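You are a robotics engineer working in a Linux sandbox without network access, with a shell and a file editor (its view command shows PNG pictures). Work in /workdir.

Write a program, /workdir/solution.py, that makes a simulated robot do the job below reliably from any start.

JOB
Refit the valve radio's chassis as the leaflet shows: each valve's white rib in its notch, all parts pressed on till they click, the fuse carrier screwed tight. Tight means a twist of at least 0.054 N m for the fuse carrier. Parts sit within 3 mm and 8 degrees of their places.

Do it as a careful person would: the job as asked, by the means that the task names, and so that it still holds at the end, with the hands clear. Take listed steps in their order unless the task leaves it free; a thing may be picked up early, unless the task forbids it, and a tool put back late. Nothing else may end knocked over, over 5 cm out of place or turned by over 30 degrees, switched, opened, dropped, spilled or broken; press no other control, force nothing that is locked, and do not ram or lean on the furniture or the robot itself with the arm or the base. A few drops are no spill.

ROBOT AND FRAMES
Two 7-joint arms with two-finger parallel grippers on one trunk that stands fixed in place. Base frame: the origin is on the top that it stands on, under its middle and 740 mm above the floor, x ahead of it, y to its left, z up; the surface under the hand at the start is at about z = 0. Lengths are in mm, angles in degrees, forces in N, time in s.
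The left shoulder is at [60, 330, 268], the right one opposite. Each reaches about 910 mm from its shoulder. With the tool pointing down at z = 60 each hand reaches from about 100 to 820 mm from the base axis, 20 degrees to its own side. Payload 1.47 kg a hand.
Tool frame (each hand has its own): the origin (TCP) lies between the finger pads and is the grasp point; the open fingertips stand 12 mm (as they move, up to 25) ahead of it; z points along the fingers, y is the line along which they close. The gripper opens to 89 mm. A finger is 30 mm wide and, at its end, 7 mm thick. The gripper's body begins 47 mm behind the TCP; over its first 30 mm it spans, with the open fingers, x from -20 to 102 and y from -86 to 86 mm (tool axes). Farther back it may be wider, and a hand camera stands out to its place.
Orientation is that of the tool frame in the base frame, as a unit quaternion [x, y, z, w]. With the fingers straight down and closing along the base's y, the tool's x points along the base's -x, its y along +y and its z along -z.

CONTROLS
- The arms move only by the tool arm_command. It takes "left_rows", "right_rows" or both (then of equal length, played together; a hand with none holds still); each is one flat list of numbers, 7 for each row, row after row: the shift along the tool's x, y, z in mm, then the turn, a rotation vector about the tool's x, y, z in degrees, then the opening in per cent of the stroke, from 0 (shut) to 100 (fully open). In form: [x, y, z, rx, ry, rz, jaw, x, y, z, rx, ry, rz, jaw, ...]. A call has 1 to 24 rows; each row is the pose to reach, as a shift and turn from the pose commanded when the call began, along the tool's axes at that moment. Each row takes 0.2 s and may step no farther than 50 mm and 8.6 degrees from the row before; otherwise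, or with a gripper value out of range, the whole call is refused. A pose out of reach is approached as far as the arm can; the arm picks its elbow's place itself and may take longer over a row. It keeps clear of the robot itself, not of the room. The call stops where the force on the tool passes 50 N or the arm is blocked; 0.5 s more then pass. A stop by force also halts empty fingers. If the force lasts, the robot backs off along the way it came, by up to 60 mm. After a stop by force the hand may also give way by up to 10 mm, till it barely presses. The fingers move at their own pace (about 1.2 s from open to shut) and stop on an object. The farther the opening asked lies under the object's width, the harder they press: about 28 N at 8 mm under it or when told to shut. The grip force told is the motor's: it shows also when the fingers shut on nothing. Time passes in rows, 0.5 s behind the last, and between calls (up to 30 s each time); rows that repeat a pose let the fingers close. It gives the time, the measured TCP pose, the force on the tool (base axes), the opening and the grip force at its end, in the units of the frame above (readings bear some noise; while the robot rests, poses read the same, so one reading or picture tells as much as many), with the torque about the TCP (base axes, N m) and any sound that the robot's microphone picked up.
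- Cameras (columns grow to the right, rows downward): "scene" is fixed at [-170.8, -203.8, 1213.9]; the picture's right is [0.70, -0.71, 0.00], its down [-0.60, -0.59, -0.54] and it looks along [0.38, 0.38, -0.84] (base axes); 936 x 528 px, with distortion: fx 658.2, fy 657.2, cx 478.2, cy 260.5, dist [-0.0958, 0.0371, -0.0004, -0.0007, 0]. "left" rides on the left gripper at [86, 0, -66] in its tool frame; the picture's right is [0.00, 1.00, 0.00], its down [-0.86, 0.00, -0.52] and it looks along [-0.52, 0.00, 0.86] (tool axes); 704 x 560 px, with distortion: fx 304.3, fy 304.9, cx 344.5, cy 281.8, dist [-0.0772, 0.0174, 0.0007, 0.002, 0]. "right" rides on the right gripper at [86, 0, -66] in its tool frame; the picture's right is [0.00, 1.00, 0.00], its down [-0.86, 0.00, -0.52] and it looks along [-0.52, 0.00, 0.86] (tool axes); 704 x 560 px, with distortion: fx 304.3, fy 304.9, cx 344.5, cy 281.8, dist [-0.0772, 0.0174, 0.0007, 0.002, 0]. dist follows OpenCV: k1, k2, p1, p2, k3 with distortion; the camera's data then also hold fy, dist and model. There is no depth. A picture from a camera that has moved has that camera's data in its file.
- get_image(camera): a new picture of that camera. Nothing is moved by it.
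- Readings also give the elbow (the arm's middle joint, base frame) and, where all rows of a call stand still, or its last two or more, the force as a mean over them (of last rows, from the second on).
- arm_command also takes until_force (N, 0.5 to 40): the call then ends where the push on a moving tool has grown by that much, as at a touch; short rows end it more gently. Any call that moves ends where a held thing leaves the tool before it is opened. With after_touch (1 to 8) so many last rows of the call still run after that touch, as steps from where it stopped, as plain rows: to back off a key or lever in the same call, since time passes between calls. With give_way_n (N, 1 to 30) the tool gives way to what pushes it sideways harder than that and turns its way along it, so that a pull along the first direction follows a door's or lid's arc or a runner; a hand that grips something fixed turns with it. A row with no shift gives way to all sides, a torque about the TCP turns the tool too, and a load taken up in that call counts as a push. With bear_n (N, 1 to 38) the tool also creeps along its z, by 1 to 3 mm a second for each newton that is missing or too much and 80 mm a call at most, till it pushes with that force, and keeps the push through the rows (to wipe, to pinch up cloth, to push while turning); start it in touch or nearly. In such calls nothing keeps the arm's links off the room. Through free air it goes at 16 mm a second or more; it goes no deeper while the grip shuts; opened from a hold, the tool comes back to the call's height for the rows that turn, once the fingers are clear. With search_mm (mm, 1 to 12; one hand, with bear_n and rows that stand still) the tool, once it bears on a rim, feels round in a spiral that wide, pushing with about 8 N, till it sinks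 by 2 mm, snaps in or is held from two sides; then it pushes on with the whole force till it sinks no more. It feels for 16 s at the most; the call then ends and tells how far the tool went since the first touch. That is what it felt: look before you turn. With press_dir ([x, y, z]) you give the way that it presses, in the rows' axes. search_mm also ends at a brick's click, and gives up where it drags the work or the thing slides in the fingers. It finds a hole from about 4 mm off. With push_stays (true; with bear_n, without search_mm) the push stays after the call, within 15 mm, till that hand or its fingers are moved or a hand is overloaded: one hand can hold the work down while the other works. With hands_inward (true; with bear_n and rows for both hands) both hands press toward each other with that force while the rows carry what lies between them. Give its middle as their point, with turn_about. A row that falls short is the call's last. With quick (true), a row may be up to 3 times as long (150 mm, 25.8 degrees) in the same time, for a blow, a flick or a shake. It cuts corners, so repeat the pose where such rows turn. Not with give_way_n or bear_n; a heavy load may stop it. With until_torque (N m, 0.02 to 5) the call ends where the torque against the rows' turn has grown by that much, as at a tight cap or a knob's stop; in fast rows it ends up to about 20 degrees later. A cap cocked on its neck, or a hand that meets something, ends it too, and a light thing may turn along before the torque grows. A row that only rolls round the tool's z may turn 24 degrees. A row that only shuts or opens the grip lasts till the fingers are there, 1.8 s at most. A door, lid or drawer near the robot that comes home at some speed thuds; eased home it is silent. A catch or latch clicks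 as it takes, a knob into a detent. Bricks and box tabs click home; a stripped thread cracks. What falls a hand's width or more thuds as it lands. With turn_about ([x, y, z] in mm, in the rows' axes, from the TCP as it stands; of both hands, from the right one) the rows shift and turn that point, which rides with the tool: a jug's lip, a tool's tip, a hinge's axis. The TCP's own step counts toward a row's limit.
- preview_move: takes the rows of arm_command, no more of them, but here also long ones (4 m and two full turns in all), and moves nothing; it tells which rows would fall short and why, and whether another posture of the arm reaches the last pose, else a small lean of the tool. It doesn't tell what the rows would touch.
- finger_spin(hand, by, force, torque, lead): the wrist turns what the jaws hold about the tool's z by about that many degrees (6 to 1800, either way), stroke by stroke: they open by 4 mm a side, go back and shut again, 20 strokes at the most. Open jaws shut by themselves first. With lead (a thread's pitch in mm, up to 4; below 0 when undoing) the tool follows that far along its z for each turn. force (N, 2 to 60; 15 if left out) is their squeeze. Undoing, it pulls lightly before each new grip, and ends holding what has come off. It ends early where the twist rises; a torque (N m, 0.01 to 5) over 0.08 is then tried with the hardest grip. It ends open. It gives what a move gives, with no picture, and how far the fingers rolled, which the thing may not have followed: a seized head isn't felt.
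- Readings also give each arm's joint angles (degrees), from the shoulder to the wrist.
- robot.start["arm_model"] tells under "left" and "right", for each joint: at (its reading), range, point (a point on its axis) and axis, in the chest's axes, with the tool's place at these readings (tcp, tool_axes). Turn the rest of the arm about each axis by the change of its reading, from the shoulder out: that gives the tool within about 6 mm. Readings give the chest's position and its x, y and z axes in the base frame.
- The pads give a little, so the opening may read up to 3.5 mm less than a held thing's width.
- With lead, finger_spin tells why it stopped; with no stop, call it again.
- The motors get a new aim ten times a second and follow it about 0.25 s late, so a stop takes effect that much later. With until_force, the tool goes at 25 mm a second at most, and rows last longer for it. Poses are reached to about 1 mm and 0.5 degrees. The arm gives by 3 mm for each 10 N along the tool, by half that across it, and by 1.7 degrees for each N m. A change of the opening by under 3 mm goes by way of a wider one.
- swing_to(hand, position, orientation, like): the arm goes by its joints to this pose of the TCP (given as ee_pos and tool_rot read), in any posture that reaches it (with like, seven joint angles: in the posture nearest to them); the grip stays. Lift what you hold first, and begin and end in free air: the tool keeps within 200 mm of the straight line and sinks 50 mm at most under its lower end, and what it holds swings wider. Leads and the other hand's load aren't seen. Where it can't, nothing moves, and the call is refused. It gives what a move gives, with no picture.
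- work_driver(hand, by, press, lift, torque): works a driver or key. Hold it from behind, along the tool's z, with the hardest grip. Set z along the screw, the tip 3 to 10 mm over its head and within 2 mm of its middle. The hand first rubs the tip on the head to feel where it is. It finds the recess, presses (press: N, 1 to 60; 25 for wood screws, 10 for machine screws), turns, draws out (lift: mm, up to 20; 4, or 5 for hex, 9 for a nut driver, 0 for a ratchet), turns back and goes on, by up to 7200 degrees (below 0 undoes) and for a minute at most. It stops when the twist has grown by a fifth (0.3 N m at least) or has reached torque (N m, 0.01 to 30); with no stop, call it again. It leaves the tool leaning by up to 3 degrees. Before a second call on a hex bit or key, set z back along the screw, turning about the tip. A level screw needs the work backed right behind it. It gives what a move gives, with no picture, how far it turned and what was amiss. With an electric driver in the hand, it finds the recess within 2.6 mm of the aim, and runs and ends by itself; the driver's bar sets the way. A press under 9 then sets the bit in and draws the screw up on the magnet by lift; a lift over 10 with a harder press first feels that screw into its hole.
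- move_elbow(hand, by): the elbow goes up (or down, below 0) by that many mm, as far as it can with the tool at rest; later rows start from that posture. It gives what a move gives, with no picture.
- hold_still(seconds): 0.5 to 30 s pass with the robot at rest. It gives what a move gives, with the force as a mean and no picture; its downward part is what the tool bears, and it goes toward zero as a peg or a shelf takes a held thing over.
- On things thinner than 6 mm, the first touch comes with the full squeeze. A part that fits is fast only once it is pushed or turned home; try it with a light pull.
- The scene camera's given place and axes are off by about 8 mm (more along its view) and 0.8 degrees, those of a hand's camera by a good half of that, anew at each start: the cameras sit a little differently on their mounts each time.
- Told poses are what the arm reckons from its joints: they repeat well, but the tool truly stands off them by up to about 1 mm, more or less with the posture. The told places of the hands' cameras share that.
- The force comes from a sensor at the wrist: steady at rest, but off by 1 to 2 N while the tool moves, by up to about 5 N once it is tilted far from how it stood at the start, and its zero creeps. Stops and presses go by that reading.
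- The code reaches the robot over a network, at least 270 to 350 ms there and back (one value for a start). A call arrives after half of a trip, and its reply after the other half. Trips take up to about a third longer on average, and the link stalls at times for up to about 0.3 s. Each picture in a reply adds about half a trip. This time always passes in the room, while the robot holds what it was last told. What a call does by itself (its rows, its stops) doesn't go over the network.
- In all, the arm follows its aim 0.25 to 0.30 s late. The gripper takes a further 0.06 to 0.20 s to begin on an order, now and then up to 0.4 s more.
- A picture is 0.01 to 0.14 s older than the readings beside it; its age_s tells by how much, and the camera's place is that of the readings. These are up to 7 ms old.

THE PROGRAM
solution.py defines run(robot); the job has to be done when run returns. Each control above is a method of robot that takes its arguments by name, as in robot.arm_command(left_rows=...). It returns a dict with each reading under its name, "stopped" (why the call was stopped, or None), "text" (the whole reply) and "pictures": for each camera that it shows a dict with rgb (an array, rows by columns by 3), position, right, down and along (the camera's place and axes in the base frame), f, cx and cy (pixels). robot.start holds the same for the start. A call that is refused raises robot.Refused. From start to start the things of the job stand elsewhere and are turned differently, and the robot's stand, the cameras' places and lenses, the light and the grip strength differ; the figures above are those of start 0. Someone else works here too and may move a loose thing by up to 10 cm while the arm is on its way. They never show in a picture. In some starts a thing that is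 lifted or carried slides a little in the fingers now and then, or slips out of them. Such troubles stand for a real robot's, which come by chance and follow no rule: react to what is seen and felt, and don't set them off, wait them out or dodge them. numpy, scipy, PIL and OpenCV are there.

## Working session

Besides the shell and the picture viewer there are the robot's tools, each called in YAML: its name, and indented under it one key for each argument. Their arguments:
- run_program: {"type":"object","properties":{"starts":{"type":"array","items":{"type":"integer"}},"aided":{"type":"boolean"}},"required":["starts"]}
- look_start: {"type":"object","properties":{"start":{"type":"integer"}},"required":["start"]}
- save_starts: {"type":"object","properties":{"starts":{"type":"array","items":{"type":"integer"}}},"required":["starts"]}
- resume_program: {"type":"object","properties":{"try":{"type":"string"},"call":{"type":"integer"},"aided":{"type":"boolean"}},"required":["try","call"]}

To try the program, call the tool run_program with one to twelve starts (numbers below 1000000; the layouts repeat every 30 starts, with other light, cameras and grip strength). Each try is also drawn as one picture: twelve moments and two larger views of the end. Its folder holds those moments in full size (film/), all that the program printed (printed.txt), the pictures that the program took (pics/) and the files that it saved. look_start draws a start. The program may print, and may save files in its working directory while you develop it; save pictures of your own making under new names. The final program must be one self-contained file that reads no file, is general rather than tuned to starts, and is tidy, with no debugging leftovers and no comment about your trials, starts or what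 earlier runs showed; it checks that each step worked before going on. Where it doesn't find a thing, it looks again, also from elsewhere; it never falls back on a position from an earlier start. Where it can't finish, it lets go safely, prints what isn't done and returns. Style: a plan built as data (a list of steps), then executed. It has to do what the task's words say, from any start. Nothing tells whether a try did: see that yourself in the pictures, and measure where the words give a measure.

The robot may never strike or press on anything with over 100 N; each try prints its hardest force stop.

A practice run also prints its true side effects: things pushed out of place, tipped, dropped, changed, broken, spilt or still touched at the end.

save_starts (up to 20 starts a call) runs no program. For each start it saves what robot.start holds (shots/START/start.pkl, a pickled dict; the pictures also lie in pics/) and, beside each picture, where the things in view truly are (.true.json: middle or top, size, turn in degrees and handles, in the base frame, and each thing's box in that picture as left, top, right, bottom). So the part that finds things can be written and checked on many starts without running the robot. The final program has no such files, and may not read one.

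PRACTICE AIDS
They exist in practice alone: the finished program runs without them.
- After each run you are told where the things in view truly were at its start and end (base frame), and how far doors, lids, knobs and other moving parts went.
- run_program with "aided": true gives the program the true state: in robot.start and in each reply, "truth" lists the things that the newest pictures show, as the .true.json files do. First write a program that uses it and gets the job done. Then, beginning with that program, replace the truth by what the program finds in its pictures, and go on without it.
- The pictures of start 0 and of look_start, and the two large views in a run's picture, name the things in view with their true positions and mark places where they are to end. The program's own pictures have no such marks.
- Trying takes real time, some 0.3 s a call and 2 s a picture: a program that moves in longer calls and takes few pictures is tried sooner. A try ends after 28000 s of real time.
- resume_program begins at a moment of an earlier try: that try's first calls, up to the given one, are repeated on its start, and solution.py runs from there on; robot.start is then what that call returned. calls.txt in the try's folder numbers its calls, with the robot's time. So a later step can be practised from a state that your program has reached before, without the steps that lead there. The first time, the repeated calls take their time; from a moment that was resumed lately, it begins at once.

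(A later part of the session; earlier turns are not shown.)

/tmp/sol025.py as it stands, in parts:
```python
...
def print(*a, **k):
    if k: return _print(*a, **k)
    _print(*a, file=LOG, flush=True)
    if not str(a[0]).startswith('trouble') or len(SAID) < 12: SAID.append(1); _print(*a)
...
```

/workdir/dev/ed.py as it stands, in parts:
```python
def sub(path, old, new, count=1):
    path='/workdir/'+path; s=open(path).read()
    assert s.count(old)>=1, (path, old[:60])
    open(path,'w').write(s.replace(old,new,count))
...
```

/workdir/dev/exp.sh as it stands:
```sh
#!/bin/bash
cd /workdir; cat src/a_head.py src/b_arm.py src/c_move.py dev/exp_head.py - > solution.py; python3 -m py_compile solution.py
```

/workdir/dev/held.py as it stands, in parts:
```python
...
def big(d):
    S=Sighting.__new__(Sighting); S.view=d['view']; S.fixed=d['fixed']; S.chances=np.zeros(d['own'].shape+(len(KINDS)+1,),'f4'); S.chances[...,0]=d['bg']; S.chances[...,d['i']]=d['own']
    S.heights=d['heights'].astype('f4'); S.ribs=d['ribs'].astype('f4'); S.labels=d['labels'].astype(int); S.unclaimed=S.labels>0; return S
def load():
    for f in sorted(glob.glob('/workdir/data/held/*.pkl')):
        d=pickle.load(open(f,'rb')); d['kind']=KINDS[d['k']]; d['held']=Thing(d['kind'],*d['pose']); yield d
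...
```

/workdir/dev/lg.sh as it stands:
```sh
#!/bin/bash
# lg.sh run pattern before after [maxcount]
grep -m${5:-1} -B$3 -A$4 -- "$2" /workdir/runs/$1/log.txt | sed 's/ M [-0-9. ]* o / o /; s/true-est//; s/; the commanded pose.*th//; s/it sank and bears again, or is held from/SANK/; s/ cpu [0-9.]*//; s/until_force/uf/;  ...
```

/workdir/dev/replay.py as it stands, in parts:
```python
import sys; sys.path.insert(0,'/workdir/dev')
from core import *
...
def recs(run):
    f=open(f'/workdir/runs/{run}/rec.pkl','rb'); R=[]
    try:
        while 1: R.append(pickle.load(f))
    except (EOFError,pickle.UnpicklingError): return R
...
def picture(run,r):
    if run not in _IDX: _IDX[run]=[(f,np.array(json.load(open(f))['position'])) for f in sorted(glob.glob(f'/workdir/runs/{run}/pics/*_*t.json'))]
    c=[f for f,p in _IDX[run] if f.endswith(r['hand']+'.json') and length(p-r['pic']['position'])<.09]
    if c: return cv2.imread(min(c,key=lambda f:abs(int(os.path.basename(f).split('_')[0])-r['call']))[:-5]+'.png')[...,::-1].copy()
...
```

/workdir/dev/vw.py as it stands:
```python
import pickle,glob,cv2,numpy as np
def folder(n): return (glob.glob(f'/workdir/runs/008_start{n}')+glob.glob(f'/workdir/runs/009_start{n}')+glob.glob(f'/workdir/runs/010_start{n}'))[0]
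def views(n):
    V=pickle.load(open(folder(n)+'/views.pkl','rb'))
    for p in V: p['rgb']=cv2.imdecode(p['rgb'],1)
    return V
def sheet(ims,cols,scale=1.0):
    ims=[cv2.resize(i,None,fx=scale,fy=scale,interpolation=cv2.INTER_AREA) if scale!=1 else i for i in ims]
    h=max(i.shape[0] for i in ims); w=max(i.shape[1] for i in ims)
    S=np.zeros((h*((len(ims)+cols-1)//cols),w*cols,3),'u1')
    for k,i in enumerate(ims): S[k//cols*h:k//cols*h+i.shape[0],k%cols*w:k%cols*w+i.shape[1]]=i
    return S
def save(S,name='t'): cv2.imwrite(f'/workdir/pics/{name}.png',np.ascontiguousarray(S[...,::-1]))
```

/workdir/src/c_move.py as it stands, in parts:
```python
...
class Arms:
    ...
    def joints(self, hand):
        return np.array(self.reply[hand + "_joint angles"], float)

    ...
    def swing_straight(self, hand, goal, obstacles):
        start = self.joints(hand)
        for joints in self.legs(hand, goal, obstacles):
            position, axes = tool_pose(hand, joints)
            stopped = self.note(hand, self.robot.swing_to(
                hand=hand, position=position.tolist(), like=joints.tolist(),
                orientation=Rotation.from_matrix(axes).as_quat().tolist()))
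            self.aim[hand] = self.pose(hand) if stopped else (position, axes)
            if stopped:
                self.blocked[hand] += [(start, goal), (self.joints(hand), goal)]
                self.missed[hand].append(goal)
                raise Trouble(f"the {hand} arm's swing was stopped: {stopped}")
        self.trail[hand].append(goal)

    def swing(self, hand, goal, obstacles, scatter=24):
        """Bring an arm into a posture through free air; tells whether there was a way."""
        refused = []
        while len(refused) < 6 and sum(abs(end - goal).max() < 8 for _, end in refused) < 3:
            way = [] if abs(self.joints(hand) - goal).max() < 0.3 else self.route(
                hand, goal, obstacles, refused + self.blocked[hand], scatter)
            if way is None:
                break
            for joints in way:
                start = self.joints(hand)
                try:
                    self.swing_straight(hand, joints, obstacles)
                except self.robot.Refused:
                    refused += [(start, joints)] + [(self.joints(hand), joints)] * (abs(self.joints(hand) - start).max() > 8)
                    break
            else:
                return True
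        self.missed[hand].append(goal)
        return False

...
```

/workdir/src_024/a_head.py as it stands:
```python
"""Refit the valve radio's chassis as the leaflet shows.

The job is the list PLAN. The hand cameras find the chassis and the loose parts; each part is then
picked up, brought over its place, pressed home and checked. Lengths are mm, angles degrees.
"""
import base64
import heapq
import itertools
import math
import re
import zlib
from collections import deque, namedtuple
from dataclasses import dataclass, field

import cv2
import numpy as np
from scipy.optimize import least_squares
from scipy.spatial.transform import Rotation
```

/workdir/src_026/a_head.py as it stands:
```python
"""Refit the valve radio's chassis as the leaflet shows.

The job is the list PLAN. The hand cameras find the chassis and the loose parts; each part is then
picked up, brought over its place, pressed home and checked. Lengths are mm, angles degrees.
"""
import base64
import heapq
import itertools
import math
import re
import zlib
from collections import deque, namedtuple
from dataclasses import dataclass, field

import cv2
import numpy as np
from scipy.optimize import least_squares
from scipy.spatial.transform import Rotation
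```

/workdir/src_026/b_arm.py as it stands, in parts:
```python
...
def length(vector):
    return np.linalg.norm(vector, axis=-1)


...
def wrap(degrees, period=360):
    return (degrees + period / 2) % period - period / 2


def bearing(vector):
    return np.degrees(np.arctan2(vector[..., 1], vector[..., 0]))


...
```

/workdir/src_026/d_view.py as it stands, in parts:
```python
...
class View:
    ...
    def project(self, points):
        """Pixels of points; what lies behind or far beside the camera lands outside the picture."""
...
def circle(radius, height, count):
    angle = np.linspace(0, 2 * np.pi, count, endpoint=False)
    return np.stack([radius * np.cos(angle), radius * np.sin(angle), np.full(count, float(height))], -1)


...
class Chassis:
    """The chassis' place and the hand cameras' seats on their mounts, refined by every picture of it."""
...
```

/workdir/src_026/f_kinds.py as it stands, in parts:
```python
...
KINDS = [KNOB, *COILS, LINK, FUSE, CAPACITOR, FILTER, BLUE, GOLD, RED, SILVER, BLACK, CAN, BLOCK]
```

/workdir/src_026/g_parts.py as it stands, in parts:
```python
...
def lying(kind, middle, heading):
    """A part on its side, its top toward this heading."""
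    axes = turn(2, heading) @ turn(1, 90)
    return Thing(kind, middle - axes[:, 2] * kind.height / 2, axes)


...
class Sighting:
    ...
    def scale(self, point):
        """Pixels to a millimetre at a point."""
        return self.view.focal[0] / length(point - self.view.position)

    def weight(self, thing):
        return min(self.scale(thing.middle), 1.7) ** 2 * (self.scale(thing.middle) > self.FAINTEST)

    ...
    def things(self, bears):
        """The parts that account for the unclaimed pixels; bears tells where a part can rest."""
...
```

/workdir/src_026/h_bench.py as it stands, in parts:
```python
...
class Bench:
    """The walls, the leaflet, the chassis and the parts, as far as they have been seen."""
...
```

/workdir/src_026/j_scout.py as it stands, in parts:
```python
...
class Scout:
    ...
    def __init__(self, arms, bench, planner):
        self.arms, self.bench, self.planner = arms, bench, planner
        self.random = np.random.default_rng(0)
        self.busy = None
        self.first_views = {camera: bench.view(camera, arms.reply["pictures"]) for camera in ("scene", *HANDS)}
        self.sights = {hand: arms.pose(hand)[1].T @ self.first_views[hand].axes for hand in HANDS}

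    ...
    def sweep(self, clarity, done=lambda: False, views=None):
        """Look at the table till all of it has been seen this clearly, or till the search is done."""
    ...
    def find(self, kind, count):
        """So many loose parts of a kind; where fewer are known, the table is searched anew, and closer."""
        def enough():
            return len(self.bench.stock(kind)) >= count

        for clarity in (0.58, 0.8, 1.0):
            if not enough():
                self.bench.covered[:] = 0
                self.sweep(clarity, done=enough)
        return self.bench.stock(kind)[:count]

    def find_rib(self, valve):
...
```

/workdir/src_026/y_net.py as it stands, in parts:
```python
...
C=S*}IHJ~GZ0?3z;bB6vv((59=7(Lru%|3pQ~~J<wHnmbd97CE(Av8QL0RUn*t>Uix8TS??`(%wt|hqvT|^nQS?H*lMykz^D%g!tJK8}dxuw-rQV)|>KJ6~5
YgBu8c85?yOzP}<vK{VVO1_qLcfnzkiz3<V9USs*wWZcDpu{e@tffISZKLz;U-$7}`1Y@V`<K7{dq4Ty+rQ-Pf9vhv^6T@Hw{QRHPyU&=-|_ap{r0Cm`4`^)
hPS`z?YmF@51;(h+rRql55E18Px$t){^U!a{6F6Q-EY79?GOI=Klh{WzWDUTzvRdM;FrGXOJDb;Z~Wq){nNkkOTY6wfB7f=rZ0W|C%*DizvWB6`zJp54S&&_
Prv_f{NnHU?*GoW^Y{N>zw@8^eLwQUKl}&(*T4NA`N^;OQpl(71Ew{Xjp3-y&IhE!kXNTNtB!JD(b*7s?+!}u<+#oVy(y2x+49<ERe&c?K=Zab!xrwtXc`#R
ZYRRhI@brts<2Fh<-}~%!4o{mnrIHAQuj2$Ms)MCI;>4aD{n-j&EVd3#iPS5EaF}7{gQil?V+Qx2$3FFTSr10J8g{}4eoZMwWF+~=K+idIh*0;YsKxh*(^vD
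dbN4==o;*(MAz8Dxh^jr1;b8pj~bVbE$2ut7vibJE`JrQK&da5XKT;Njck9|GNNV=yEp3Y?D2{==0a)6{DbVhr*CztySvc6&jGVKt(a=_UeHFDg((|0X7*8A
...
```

```bash
cd /workdir; cat > /tmp/e1.py <<'EOF'
import sys; sys.path.insert(0,'/workdir/dev')
from ed import *
sub('src/c_move.py','''                start = self.joints(hand)
                try:
                    self.swing_straight(hand, joints, obstacles)
                except self.robot.Refused:
                    refused += [(start, joints)] + [(self.joints(hand), joints)] * (abs(self.joints(hand) - start).max() > 8)
''','''                try:
                    self.swing_straight(hand, joints, obstacles)
                except self.robot.Refused:
                    refused.append((self.joints(hand), joints))
''')
sub('src/j_scout.py','''        self.busy = None
''','''        self.busy, self.searches = None, Counter()
''')
sub('src/a_head.py','import deque, namedtuple','import Counter, deque, namedtuple')
sub('src/j_scout.py','''        for clarity in (0.58, 0.8, 1.0):
            if not enough():
                self.bench.covered[:] = 0
                self.sweep(clarity, done=enough)
''','''        for clarity in (0.58, 0.8, 1.0):
            if not enough() and self.searches[kind, clarity] < 3:
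                self.bench.covered[:] = 0
                self.sweep(clarity, done=enough)
                self.searches[kind, clarity] += not enough()
''')
EOF
python3 /tmp/e1.py; cd dev; export OMP_NUM_THREADS=1; (timeout 550 python3 mock1.py 28 20 0 5 > /tmp/m1.txt 2>&1 &  timeout 550 python3 mock1.py 22 29 1 7 > /tmp/m2.txt 2>&1; wait); cut -c1-250 /tmp/m1.txt /tmp/m2.txt
```

```text
trouble: the left arm finds no clear way
trouble: the left arm finds no clear way
trouble: the left arm finds no clear way
28 20 cpu 51 sim 768 swings 124 r r r30 l30 l30 l45 l30 l l l15 <fuse> l l15 r30 r30 r15 r r30[-15] r15[30] r[-0] l[-0] l30[-0] r r30 r
20 20 cpu 11 sim 706 swings 102 r15 r r l l15 l l r30 r r r r15 l[30] l[-0] l[-0] l[-0] l[-0] r r r
0 20 cpu 11 sim 647 swings 68 l15 l30 l l45 l l l l l l l l l[-0] l[30] l[-0] l[-0] l[-30] l l l
5 20 cpu 13 sim 688 swings 71 l r15 l15 l15 l15 l15 l15 <fuse> l l l l l l l[-0] l[-0] l30[-120] l15[-0] l[30] l15 l l
22 20 cpu 12 sim 677 swings 90 r r r l l l l r15 r r r r30 l[-0] l[-0] l30[150] l[-0] l[-0] r30 r15 r15
29 20 cpu 11 sim 672 swings 80 l l15 r r l30 l l l l15 r15 r r l[-0] l[-0] l[-0] l[-0] l[-0] l r r
1 20 cpu 13 sim 688 swings 73 l l l l l30 l l l15 l l l l l30[180] l[-0] l53[-180] <red> l[-0] l15[-0] l[30] l r30 r
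7 20 cpu 15 sim 749 swings 102 r15 r15 r l l l15 l30 <fuse> r r r r r l l30[-0] l[-0] l[-0] l[-0] l15[30] l15 l l15
```

```bash
cd /workdir/dev; cat t65.py held.py t64.py; ls -la cache; ls ../runs
```

```text
# cache net outputs for looks that show lying parts
from held import *
import zlib,copy
allt=pickle.load(open('tracks2.pkl','rb'))
def items(run,every,calls=(0,1e9)):
    out=[]; n=0
    for r in recs(run):
        if not calls[0]<=r['call']<=calls[1] or not r['truth']: continue
        L=[t for t in r['truth'] if 70<t.get('tilt',0)<110 and 'chassis' not in t['name'] and length(np.array(t['centre'])-r['eye'][0])<480 and t['centre'][2]<30]
        if not L: continue
        n+=1
        if n%every: continue
        o=sighting_of(run,r)
        if o is None: continue
        B,S,loose,held=o
        if held: S.hold(held)
        for t in [B.seated(s) for s in B.fitted]: S.claim(t)
        for t in L:
            k=[k for k in KINDS if k.name.endswith(t['name'].replace(' wave',''))][0]; c=np.array(t['centre'],float)
            u=[u for u in allt.get(run,[]) if KINDS[u['k']] is k and length(u['c']-c)<2.6 and not u['bad']]
            head=bearing(u[0]['A'][:,2]) if u else t['yaw']-90; th=lying(k,c,head)
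            if S.in_sight(th.rings(6).reshape(-1,3)).mean()<.7: continue
            d=small(S,k); v=d['view']=copy.copy(S.view); v.rgb=v.smooth=None; d['unclaimed']=S.unclaimed.copy(); d['ribs']=d['ribs']*0
            m=cv2.dilate(S.silhouette(th),np.ones((41,41)))>0
            for key in ('own','heights'): d[key]=d[key]*m
            d['labels']=d['labels']*m; d['bg']=np.where(m,d['bg'],1).astype('f2')
            out.append(dict(run=run,call=r['call'],k=KINDS.index(k),c=c,head=head,signed=bool(u),state=B.chassis.state,leaflet=B.leaflet,z=zlib.compress(pickle.dumps(d),1)))
    return out
if __name__=='__main__':
    part=int(sys.argv[2]); out=[]
    jobs=[(r,3,(0,1e9)) for r in allt]+[('025_start260',3,(366,1200)),('021_start121',3,(0,1e9))]
    for j in jobs[part::2]:
        out+=items(*j); print(j[0],len(out),flush=True)
    pickle.dump(out,open(f'cache/ly{sys.argv[1]}_{part}.pkl','wb'))
from replay import *
def sighting_of(run,r):
    rgb=picture(run,r)
    if rgb is None: return None
    pic={**r['pic'],'rgb':rgb,'position':r['tcp'][0]+r['tcp'][1]@CAMERA}
    C=Chassis(); C.state=r['state'].copy(); B=Bench.__new__(Bench); B.chassis=C; B.leaflet=r['leaflet']; B.edges=np.array([900,1200]); B.fitted=[Step(KINDS[k],s,None) for k,s in r['fitted']]
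    v=View(r['hand'],pic,screens(r),C.mount(r['hand']))
    loose=[Thing(KINDS[k],f,A) for k,f,A,*_ in r['loose']]; held=Thing(KINDS[r['held'][0]],*r['held'][1:]) if r['held'] else None
    return B,Sighting(v,LAYERS,B.screens(),loose+[B.seated(s) for s in B.fitted]+[held]*bool(held)),loose,held
def small(S,kind):
    i=KINDS.index(kind)+1; return dict(view=S.view,own=S.chances[...,i].astype('f2'),bg=S.chances[...,0].astype('f2'),heights=S.heights.astype('f2'),ribs=S.ribs.astype('f2'),labels=S.labels.astype('u1'),fixed=S.fixed,i=i)
def big(d):
    S=Sighting.__new__(Sighting); S.view=d['view']; S.fixed=d['fixed']; S.chances=np.zeros(d['own'].shape+(len(KINDS)+1,),'f4'); S.chances[...,0]=d['bg']; S.chances[...,d['i']]=d['own']
    S.heights=d['heights'].astype('f4'); S.ribs=d['ribs'].astype('f4'); S.labels=d['labels'].astype(int); S.unclaimed=S.labels>0; return S
def load():
    for f in sorted(glob.glob('/workdir/data/held/*.pkl')):
        d=pickle.load(open(f,'rb')); d['kind']=KINDS[d['k']]; d['held']=Thing(d['kind'],*d['pose']); yield d
if __name__=='__main__':
  os.makedirs('/workdir/data/held',exist_ok=True)
  for run in sys.argv[1:]:
    for r in recs(run):
        if r.get('held'):
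            o=sighting_of(run,r)
            if o is None: continue
            B,S,loose,held=o; t=tnear(r,held.kind,held.middle,40)
            if t: pickle.dump(dict(run=run,call=r['call'],phase=r['phase'],k=KINDS.index(held.kind),pose=(held.foot,held.axes),truth=t,tcp=r['tcp'],opening=r['opening'][r['hand']],**small(S,held.kind)),open(f'/workdir/data/held/{run}_{r["call"]:04d}.pkl','wb'))
from replay import *
from vw import sheet,save
run='025_start260'; ims=[]; n=0; P=np.array([340,-283,20.])
for r,B,S,loose,held in replay(run,lambda r: 366<=r['call']<=470 and length(r['eye'][0]-P)<520):
    seen,p=S.view.sees(P); p=p.round().astype(int)
    if not seen: continue
    for t in [B.seated(s) for s in B.fitted]: S.claim(t)
    f=[x for x in S.things(B.bears) if length(x.middle-P)<50]
    print(r['call'],'scale %.2f'%S.scale(P),[(x.kind.name,x.standing,x.middle.round(),round(float(bearing(x.axes[:,2]))),round(x.trust,1),round(x.doubt,1)) for x in f])
    a=np.pad(S.view.rgb,((60,60),(60,60),(0,0)))[p[1]:p[1]+120,p[0]:p[0]+120]; ims.append(cv2.resize(a,None,fx=1.5,fy=1.5))
    if r['call']>470: break
save(sheet(ims[:21],7))
print([t for t in r['truth'] if 'scree' in t['name']])
total 47760
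drwxr-xr-x 2 agent agent     4096 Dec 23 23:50 .
drwxr-xr-x 3 agent agent     4096 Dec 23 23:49 ..
-rw-r--r-- 1 agent agent 15257327 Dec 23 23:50 ly5_0.pkl
-rw-r--r-- 1 agent agent 12545405 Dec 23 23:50 ly5_1.pkl
-rw-r--r-- 1 agent agent 12118289 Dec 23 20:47 ribs4.pkl
-rw-r--r-- 1 agent agent  8971934 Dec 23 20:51 ribs4b.pkl
002_start1
004_start8
005_start8
006_start1
006_start15
006_start8
006_start9
007_start2
007_start3
007_start38
007_start68
007_start7
007_start8
008_start0
008_start1
008_start10
008_start11
008_start2
008_start3
008_start4
008_start5
008_start6
008_start7
008_start8
008_start9
009_start12
009_start13
009_start14
009_start15
009_start16
009_start17
009_start18
009_start19
009_start20
009_start21
009_start22
009_start23
010_start24
010_start25
010_start26
010_start27
010_start28
010_start29
011_start25
011_start8
012_start100
012_start101
012_start102
012_start90
012_start91
012_start92
012_start93
012_start94
012_start95
012_start96
012_start97
012_start99
013_start93
014_start93
015_start93
016_start93
017_start93
018_start93
019_start93
020_start93
021_start101
021_start121
021_start128
021_start130
021_start132
021_start140
021_start141
021_start144
021_start90
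021_start94
021_start95
021_start97
022_start183
022_start195
023_start181
023_start185
023_start187
023_start189
023_start193
023_start197
023_start199
023_start203
023_start206
023_start209
024_start130
024_start92
024_start99
025_start240
025_start244
025_start248
025_start250
025_start252
025_start255
025_start260
025_start261
025_start264
025_start268
026_start268
```

```bash
cd /workdir/dev; cat > t66.py <<'EOF'
# evaluate lying fits
from held import *
import zlib
from collections import defaultdict
def items():
    for p in (0,1):
        yield from pickle.load(open(f'cache/ly{os.environ.get("LY","5")}_{p}.pkl','rb'))
def evaluate(sel=lambda it:True,verbose=False):
    res=defaultdict(list)
    for it in items():
        if not sel(it): continue
        d=pickle.loads(zlib.decompress(it['z'])); S=big(d); k=KINDS[it['k']]
        S.unclaimed=d['unclaimed']&(S.labels==it['k']+1)
        B=Bench.__new__(Bench); C=Chassis(); C.state=it['state']; B.chassis=C; B.leaflet=it['leaflet']; B.edges=np.array([900,1200]); B.fitted=[]
        if S.scale(it['c'])<0.7: continue
        f=[x for x in S.things(B.bears) if length((x.middle-it['c'])[:2])<k.height*.6+10]
        ly=[x for x in f if not x.standing]; st=[x for x in f if x.standing]
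        x=max(ly,key=lambda x:x.trust) if ly else None
        e=wrap(bearing(x.axes[:,2])-it['head']) if x else np.nan
        row=(bool(ly),sum(x.trust for x in st),x.trust/S.weight(x) if x else 0,length((x.middle-it['c'])[:2]) if x else np.nan,abs(wrap(e,180)),abs(e)>90 if it['signed'] and x else np.nan,x.doubt if x else np.nan)
        res[k.name,it['run'][:3] if it['run'][:3] in('025','021') else 'tr'].append(row)
        if verbose: print(it['run'],it['call'],'sc %.2f'%S.scale(it['c']),np.array(row,float),'%.0f'%e)
    for key,r in sorted(res.items()):
        r=np.array(r,float); print('%-20s %-4s n %3d found %.2f standing %.2f trust %.2f pos %.1f/%.1f ang %.1f/%.1f flip %.2f doubt %.1f'%(*key,len(r),r[:,0].mean(),(r[:,1]>0).mean(),r[:,2].mean(),np.nanmedian(r[:,3]),np.nanpercentile(r[:,3],90),np.nanmedian(r[:,4]),np.nanpercentile(r[:,4],90),np.nanmean(r[:,5]),np.nanmedian(r[:,6])))
    return res
if __name__=='__main__':
    import warnings; warnings.simplefilter('ignore'); evaluate()
EOF
export OMP_NUM_THREADS=1; time python3 t66.py
```

```text
black valve          tr   n  87 found 0.79 standing 0.20 trust 0.49 pos 1.9/4.4 ang 2.9/7.1 flip 0.01 doubt 2.5
blue valve           tr   n  66 found 0.58 standing 0.38 trust 0.18 pos 1.7/14.3 ang 0.8/2.6 flip 0.00 doubt 6.2
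fuse carrier         tr   n  58 found 0.26 standing 0.66 trust 0.17 pos 1.5/7.7 ang 5.6/34.9 flip 0.20 doubt 3.0
gold valve           tr   n  49 found 0.82 standing 0.18 trust 0.49 pos 1.8/3.6 ang 0.8/1.9 flip 0.00 doubt 3.3
green coil           tr   n   9 found 0.89 standing 0.00 trust 0.64 pos 1.2/3.3 ang 3.4/7.3 flip 1.00 doubt 2.0
orange capacitor     tr   n  59 found 0.12 standing 0.53 trust 0.03 pos 1.7/25.5 ang 1.5/2.4 flip 0.57 doubt 7.6
red valve            021  n  38 found 0.29 standing 0.16 trust 0.03 pos 2.9/14.9 ang 0.7/2.0 flip nan doubt 7.6
red valve            tr   n  98 found 0.45 standing 0.41 trust 0.16 pos 1.6/13.6 ang 1.1/5.9 flip 0.00 doubt 6.5
screening can        025  n  25 found 0.56 standing 0.44 trust 0.16 pos 1.6/9.4 ang 1.2/3.5 flip nan doubt 6.2
screening can        tr   n  45 found 0.51 standing 0.51 trust 0.15 pos 1.4/20.1 ang 3.9/19.4 flip 0.35 doubt 6.4
silver valve         tr   n  61 found 0.67 standing 0.23 trust 0.41 pos 1.4/4.1 ang 0.8/3.4 flip 0.07 doubt 3.3
square filter can    tr   n  21 found 0.14 standing 0.86 trust 0.09 pos 16.4/17.0 ang 69.7/81.7 flip 0.33 doubt 5.2
white voltage link   tr   n  23 found 0.00 standing 1.00 trust 0.00 pos nan/nan ang nan/nan flip nan doubt nan
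yellow coil          tr   n   1 found 1.00 standing 0.00 trust 0.76 pos 0.4/0.4 ang 0.3/0.3 flip 0.00 doubt 1.5
real	0m36.224s
user	0m36.049s
sys	0m0.578s
```

```bash
cd /workdir/dev; cat > t67.py <<'EOF'
from t66 import *
from vw import sheet,save
its=[it for it in items() if it['signed']]; ims=[]
for name in ('orange capacitor','screening can','green coil','square filter can','fuse carrier','white voltage link'):
    L=[it for it in its if KINDS[it['k']].name==name]
    V=[(pickle.loads(zlib.decompress(it['z']))['view'],it) for it in L]
    V.sort(key=lambda v:length(v[0].position-v[1]['c']))
    for v,it in (V[:12:2]+V[:6])[:6]:
        r=[r for r in recs(it['run']) if r['call']==it['call']][0]; rgb=picture(it['run'],r).copy(); k=KINDS[it['k']]
        th=lying(k,it['c'],it['head']); top=v.project(th.foot+th.axes[:,2]*(k.height+8)); cv2.circle(rgb,tuple(top.round().astype(int).tolist()),2,(0,255,0),-1)
        p=v.project(it['c']).round().astype(int); h=int(304/length(v.position-it['c'])*(k.height*.5+18))
        a=np.pad(rgb,((h,h),(h,h),(0,0)))[p[1]:p[1]+2*h,p[0]:p[0]+2*h]; ims.append(cv2.resize(a,(190,190),interpolation=cv2.INTER_CUBIC))
save(sheet(ims,6))
EOF
python3 t67.py; cat lab6.py | head -60
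```

```text
"""training data of the topple runs"""
from lab4 import *
allt=pickle.load(open('tracks2.pkl','rb'))
def topple_data(run,show=()):
    n=int(run.split('start')[1]); R=records(run); TR=allt[run]; D=[]; ims=[]; late=[KNOB,*COILS]; stand=[]; static=static_things(n%30)
    for u in TR: u['kind']=KINDS[u['k']]; u['bad']|=u['id']==40
    for r in R:
        for t in r['truth']:
            if 'chassis' in t['name'] or t['tilt']>6 or kind_of(t['name']) not in late: continue
            k,f,A=tpose(t); own=[s for s in stand if s[0] is k and length(s[1]-f)<2.5]
            if own: own[0][3].append(r['call'])
            elif f[2]<50: stand.append([k,f,A,[r['call']]])
    got={h:[] for h in HANDS}
    for r in R:
        if r['phase']=='pick' and not r['held'] and r['eye'][0][2]<240:
            c=[t for t in r['truth'] if 'chassis' not in t['name'] and t['tilt']<3 and length(np.array(t['centre'])-r['tcp'][0])[()]<130]
            if c: got[r['hand']]+=shift(rview(r),[[*tpose(min(c,key=lambda t:length(np.array(t['centre'])-r['tcp'][0]))),'loose']],MAST,np.zeros(3),5)
    offs={h:np.r_[np.median(got[h],0),0] if len(got[h])>3 else np.zeros(3) for h in HANDS}
    for r in R:
        if r['phase']=='survey': continue
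        C=Chassis(); C.state=r['state']; T=[]; ign=[]; wide=[]; held=r['held'] and Thing(KINDS[r['held'][0]],*r['held'][1:]); full=len(r['truth'])>=16; heldin=False
        def lyer(u,c):
            if u['bad']: ign.append((c,u['kind']))
            else: T.append([u['kind'],c-u['A'][:,2]*u['kind'].height/2,u['A'],'other' if abs(u['A'][2,2])<.5 or u['A'][2,2]<0 else 'loose'])
        for t in r['truth']:
            if 'chassis' in t['name']: continue
            k=kind_of(t['name']); c=np.array(t['centre'],float)
            if held and held.kind is k and length(held.middle-c)<40:
                heldin=True
                if t['tilt']<4 and held.standing: T.append([*tpose(t),'held'])
                else: ign.append((c,k))
            elif t['tilt']<=6: T.append([*tpose(t),'loose'])
            else: lyer([u for u in TR if u['kind'] is k and length(u['c']-c)<2.6][0],c)
        if held and not heldin: ign.append((held.middle,held.kind))
        have=lambda k,c:any(u[0] is k and length(Thing(*u[:3]).middle-c)<15 for u in T) or any(kk is k and length(cc-c)<15 for cc,kk in ign)
        T.append([*[u for u in static if u[0] is BLOCK][0],'loose'])
        if full:
            for u in TR:
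                if u['calls'][0]<=r['call']<=u['calls'][-1] and not have(u['kind'],u['c']): lyer(u,u['c'])
            for k,f,A,calls in stand:
                if calls[0]<=r['call']<=calls[-1] and not have(k,f+UP*k.height/2): T.append([k,f,A,'loose'])
            for k,f,A in static:
                if k is KNOB and not have(k,f+UP*10) and any(KINDS[i] is k and length(g-f)<5 for i,g,*_ in r['loose']): T.append([k,f,A,'loose'])
        for i,f,A,trust,*_ in r['loose']:
            th=Thing(KINDS[i],f,A)
            if th.kind in late and trust>1 and not have(th.kind,th.middle): ign.append((th.middle,th.kind))
            if th.kind in late and not have(th.kind,th.middle+1e-3) or th.kind in late and not th.standing and any(kk is th.kind and length(cc-th.middle)<1 for cc,kk in ign):
                if not th.standing and (trust<=0 or trust>1): wide.append(th.middle)
        w=rview(r,r['found']>0); fixed=MAST+[prism(C.place((0,0,0)),PLATE_HALF,C.yaw,45)]; op=r['opening'][r['hand']]
        (p0,A0),(p1,A1)=r['told_eye'],(w.position,w.axes); Rm=A1@A0.T; tp,tA=p1+Rm@(r['tcp'][0]-p0),Rm@r['tcp'][1]
        for u in T:
            if u[3]=='held': u[3]='other'
        shift(w,T,fixed,offs[r['hand']]); balls=label_balls(r); own=length(balls[:,:3]-r['tcp'][0])<200; balls[own,:3]=p1+(balls[own,:3]-p0)@Rm.T
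        wt=[(5 if u[2][2,2]<.5 else .4)*(3 if length((Thing(*u[:3]).middle-tp)[:2])<70 and u[2][2,2]<.5 else 1) for u in T]
        lab,cen=render(w,[u[:3] for u in T],r['state'][12:],r['leaflet'],np.r_[balls,MASTB],(tp,tA,op),[(C.place((*m,0)),rr,t) for m,rr,t in STUBS],wt)
        odd=np.isin(render.inst,[i for i,u in enumerate(T) if u[2][2,2]<.5 and u[0].keyed]).astype('u1'); lab[...,1]=lab[...,1]&254|cv2.dilate(odd,np.ones((17,17)))
        for c,k in ign: lab[w.cover(np.r_[c,k.height/2+k.radius*.6][None])<60000,2]=0
        for c in wide: lab[(w.cover(np.r_[c,60][None])<60000)&(lab[...,0]==0),2]=0
        d=pack(w,lab,cen,n); d['lsb']=True; d['w']=1.6 if any(x[3]>1 for x in cen) else .4; D.append(d)
        if r['call'] in show or show==1 and len(D)%20==0: ims.append(overlay(w.rgb,lab)[40:460,110:590])
```

View /workdir/pics/t.png

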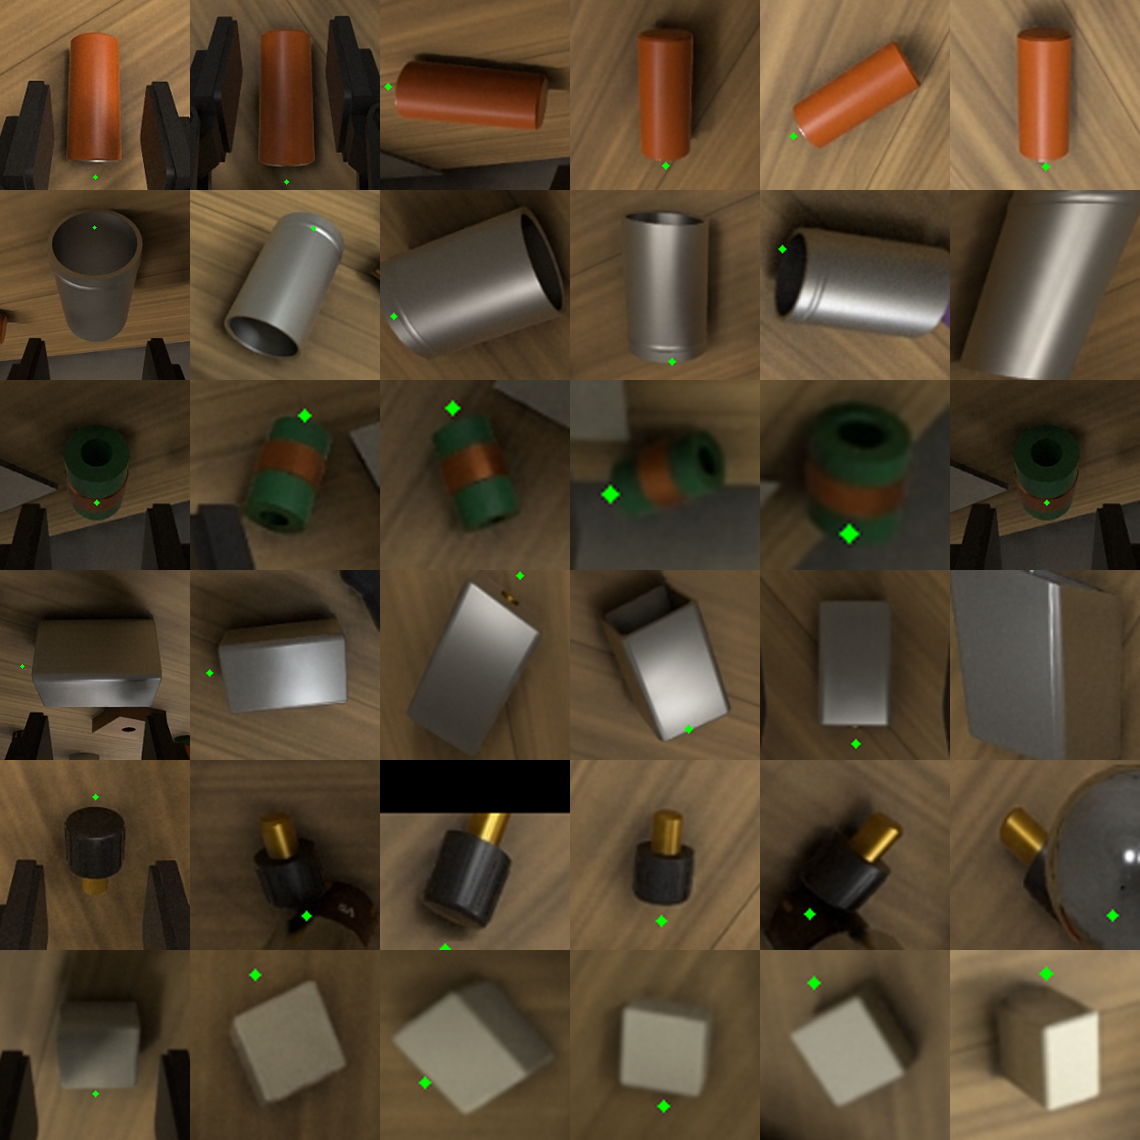

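```bash
cd /workdir; grep -c "== pick" runs/*/log.txt | awk -F: '$2>5' | wc -l; grep -n "slipped" runs/*/log.txt | cut -c1-140; grep -l "thud" runs/*/log.txt
```

```text
48
runs/012_start90/log.txt:233:TROUBLE the fuse carrier has slipped out of the fingers
runs/021_start97/log.txt:278:trouble: the square filter can has slipped out of the fingers
runs/023_start185/log.txt:411:trouble: the blue valve has slipped out of the fingers
runs/025_start260/log.txt:402:trouble: the screening can has slipped out of the fingers
runs/023_start181/log.txt
runs/023_start185/log.txt
runs/023_start187/log.txt
runs/023_start193/log.txt
runs/023_start209/log.txt
```

```bash
cd /workdir; W=220; export W; dev/lg.sh 012_start90 slipped 7 8; echo; dev/lg.sh 021_start97 slipped 7 8; echo; dev/lg.sh 025_start260 slipped 8 4; for r in 012 021 022 023 024 025; do echo $r $(cat runs/${r}_*/log.txt | grep -c "== pick"); done
```

```text
 206 finge l 413.9 {'by': 360, 'force': 15, 'torque': 0.07, 'lead': 1.0} [414.6 222.9 138.2] F [ 0.5 0.3 -0.4] o 0.0 21.0 the jaws are shut, and hold nothing fingers rolled: 0.0 strokes: 0 stopped: the jaws are shut, and
 207 finge l 416.4 {'by': 360, 'force': 15, 'torque': 0.07, 'lead': 1.0} [414.6 222.9 138.2] F [ 0.5 0.3 -0.4] o 0.0 20.9 the jaws are shut, and hold nothing fingers rolled: 0.0 strokes: 0 stopped: the jaws are shut, and
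 208 finge l 418.9 {'by': 360, 'force': 15, 'torque': 0.07, 'lead': 1.0} [414.6 222.9 138.2] F [ 0.5 0.4 -0.3] o 0.0 20.7 the jaws are shut, and hold nothing fingers rolled: 0.0 strokes: 0 stopped: the jaws are shut, and
TROUBLE the fuse carrier does not get tight
 209 arm_c l 420.8 [414.8 222.8 170.3] F [ 0.5 0.4 -0.5] o 8.0 0.1 
== set down
 210 swing l 423.9 [239.8 780.4 170.1] F [ 0.4 0.3 -0.1] o 8.0 0.0 
TROUBLE the fuse carrier has slipped out of the fingers
 211 swing l 426.4 [453.8 496.9 305.2] F [ 0.6 0.7 -0.3] o 8.0 0.0 
 212 swing l 429.5 [144.1 26.4 271.5] F [ 1.3 0.4 -0.6] o 8.0 0.1 
 213 look l chassis 79/88 [ 0.1 -0.1 0.2] 
 214 swing l 433.6 [486.9 354.7 304.2] F [ 0.5 0.4 -0.5] o 8.0 0.1 
 215 swing l 437.0 [168.5 718.9 308.8] F [ 0.1 0.3 -0.5] o 8.0 0.1 
 216 look l chassis 231/282 [0.2 0.0 0.2] 
 217 swing l 440.8 [468.4 461.9 304.4] F [ 0.4 0.4 -0.3] o 8.0 0.0 
 218 swing l 443.1 [566.4 -92.9 246.5] F [ 0.3 0.4 -0.2] o 8.0 0.1 

 250 arm_c r 615.3 [135.5 41.0 186.4] F [-0.6 0.1 -0.1] o 41.6 0.1 
 251 look r chassis 70/97 [ 0.1 -0.7 0.1] target [-0.7 -0.7 0.0] yaw -0.6 tilt 0 doubt 0.8 trust 4.0
 252 arm_c r 618.8 [135.9 42.2 84.7] F [-0.6 -0.1 0.0] o 41.6 0.0 
 253 look r chassis 0/38 target [-0.6 -0.4 0.0] yaw -1.6 tilt 0 doubt 0.4 trust 4.0
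 254 arm_c r 622.8 {'uf': 4} [135.8 42.2 42.3] F [-0.4 0.2 0.1] o 41.6 0.0 
 255 arm_c r 624.5 [135.8 42.2 42.5] F [-0.5 0.0 0.5] o 31.3 27.7 
 256 arm_c r 626.8 [135.9 43.5 141.7] F [-1.2 1.1 0.0] o 18.4 0.0 the held thing left the tool; the comman
trouble: the square filter can has slipped out of the fingers
 257 swing r 630.2 [ 165.0 -196.8 230.9] F [-0.4 -0.8 -0.1] o 18.4 0.1 
 258 look r chassis 54/69 [ 0.1 -0.5 0.0] 
 259 swing r 634.9 [348.9 325.2 255.4] F [-0.8 0.0 0.4] o 18.4 0.0 
 260 look r chassis 136/190 [0.0 0.0 0.2] 
 261 swing r 638.7 [381.7 -48.9 304.9] F [-0.5 0.0 0.0] o 18.4 0.0 
 262 swing r 641.4 [ 499.3 -304.1 269.3] F [-0.7 0.1 0.0] o 18.4 0.0 
 263 look r chassis 0/24 
 264 swing r 647.0 [175.0 -76.5 272.5] F [-0.7 0.4 0.4] o 18.4 0.1 

 359 swing r 877.4 [ 276.1 -301.4 204.2] F [ 0.4 0.4 -0.7] o 40.8 0.0 
 360 arm_c r 879.1 [ 276.2 -301.7 204.2] F [ 0.3 0.5 -0.8] o 49.2 0.0 
 361 look r chassis 82/94 [0.3 1.0 0.4] target [ 0.6 -0.7 0.0] tilt 0 doubt 0.9 trust 4.0
 362 arm_c r 882.9 [ 276.9 -301.2 96.1] F [ 0.6 0.4 -0.5] o 48.8 0.0 
 363 look r chassis 43/58 [0.2 0.2 0.8] target [ 0.1 -0.7 0.0] tilt 0 doubt 0.5 trust 4.0
 364 arm_c r 886.5 {'uf': 4} [ 277.7 -301.2 61.0] F [ 0.5 0.5 -0.5] o 48.8 0.0 
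 365 arm_c r 888.0 [ 277.6 -301.2 61.1] F [ 0.3 0.4 -0.1] o 38.4 21.9 
 366 arm_c r 890.4 [ 277.6 -301.0 167.4] F [ 0.3 0.6 -0.1] o 26.8 0.1 the held thing left the tool; the comman
trouble: the screening can has slipped out of the fingers
 367 swing r 893.8 [193.7 70.3 305.5] F [ 0.2 0.4 -0.6] o 26.8 0.0 
 368 look r chassis 184/207 [ 0.0 1.2 -0.3] 
 369 swing r 897.6 [ 349.2 -395.7 261.6] F [ 0.5 0.4 -0.4] o 26.8 0.0 
 370 look r chassis 170/189 [ 0.3 -0.4 0.3] 
012 570
021 291
022 30
023 155
024 63
025 230
```

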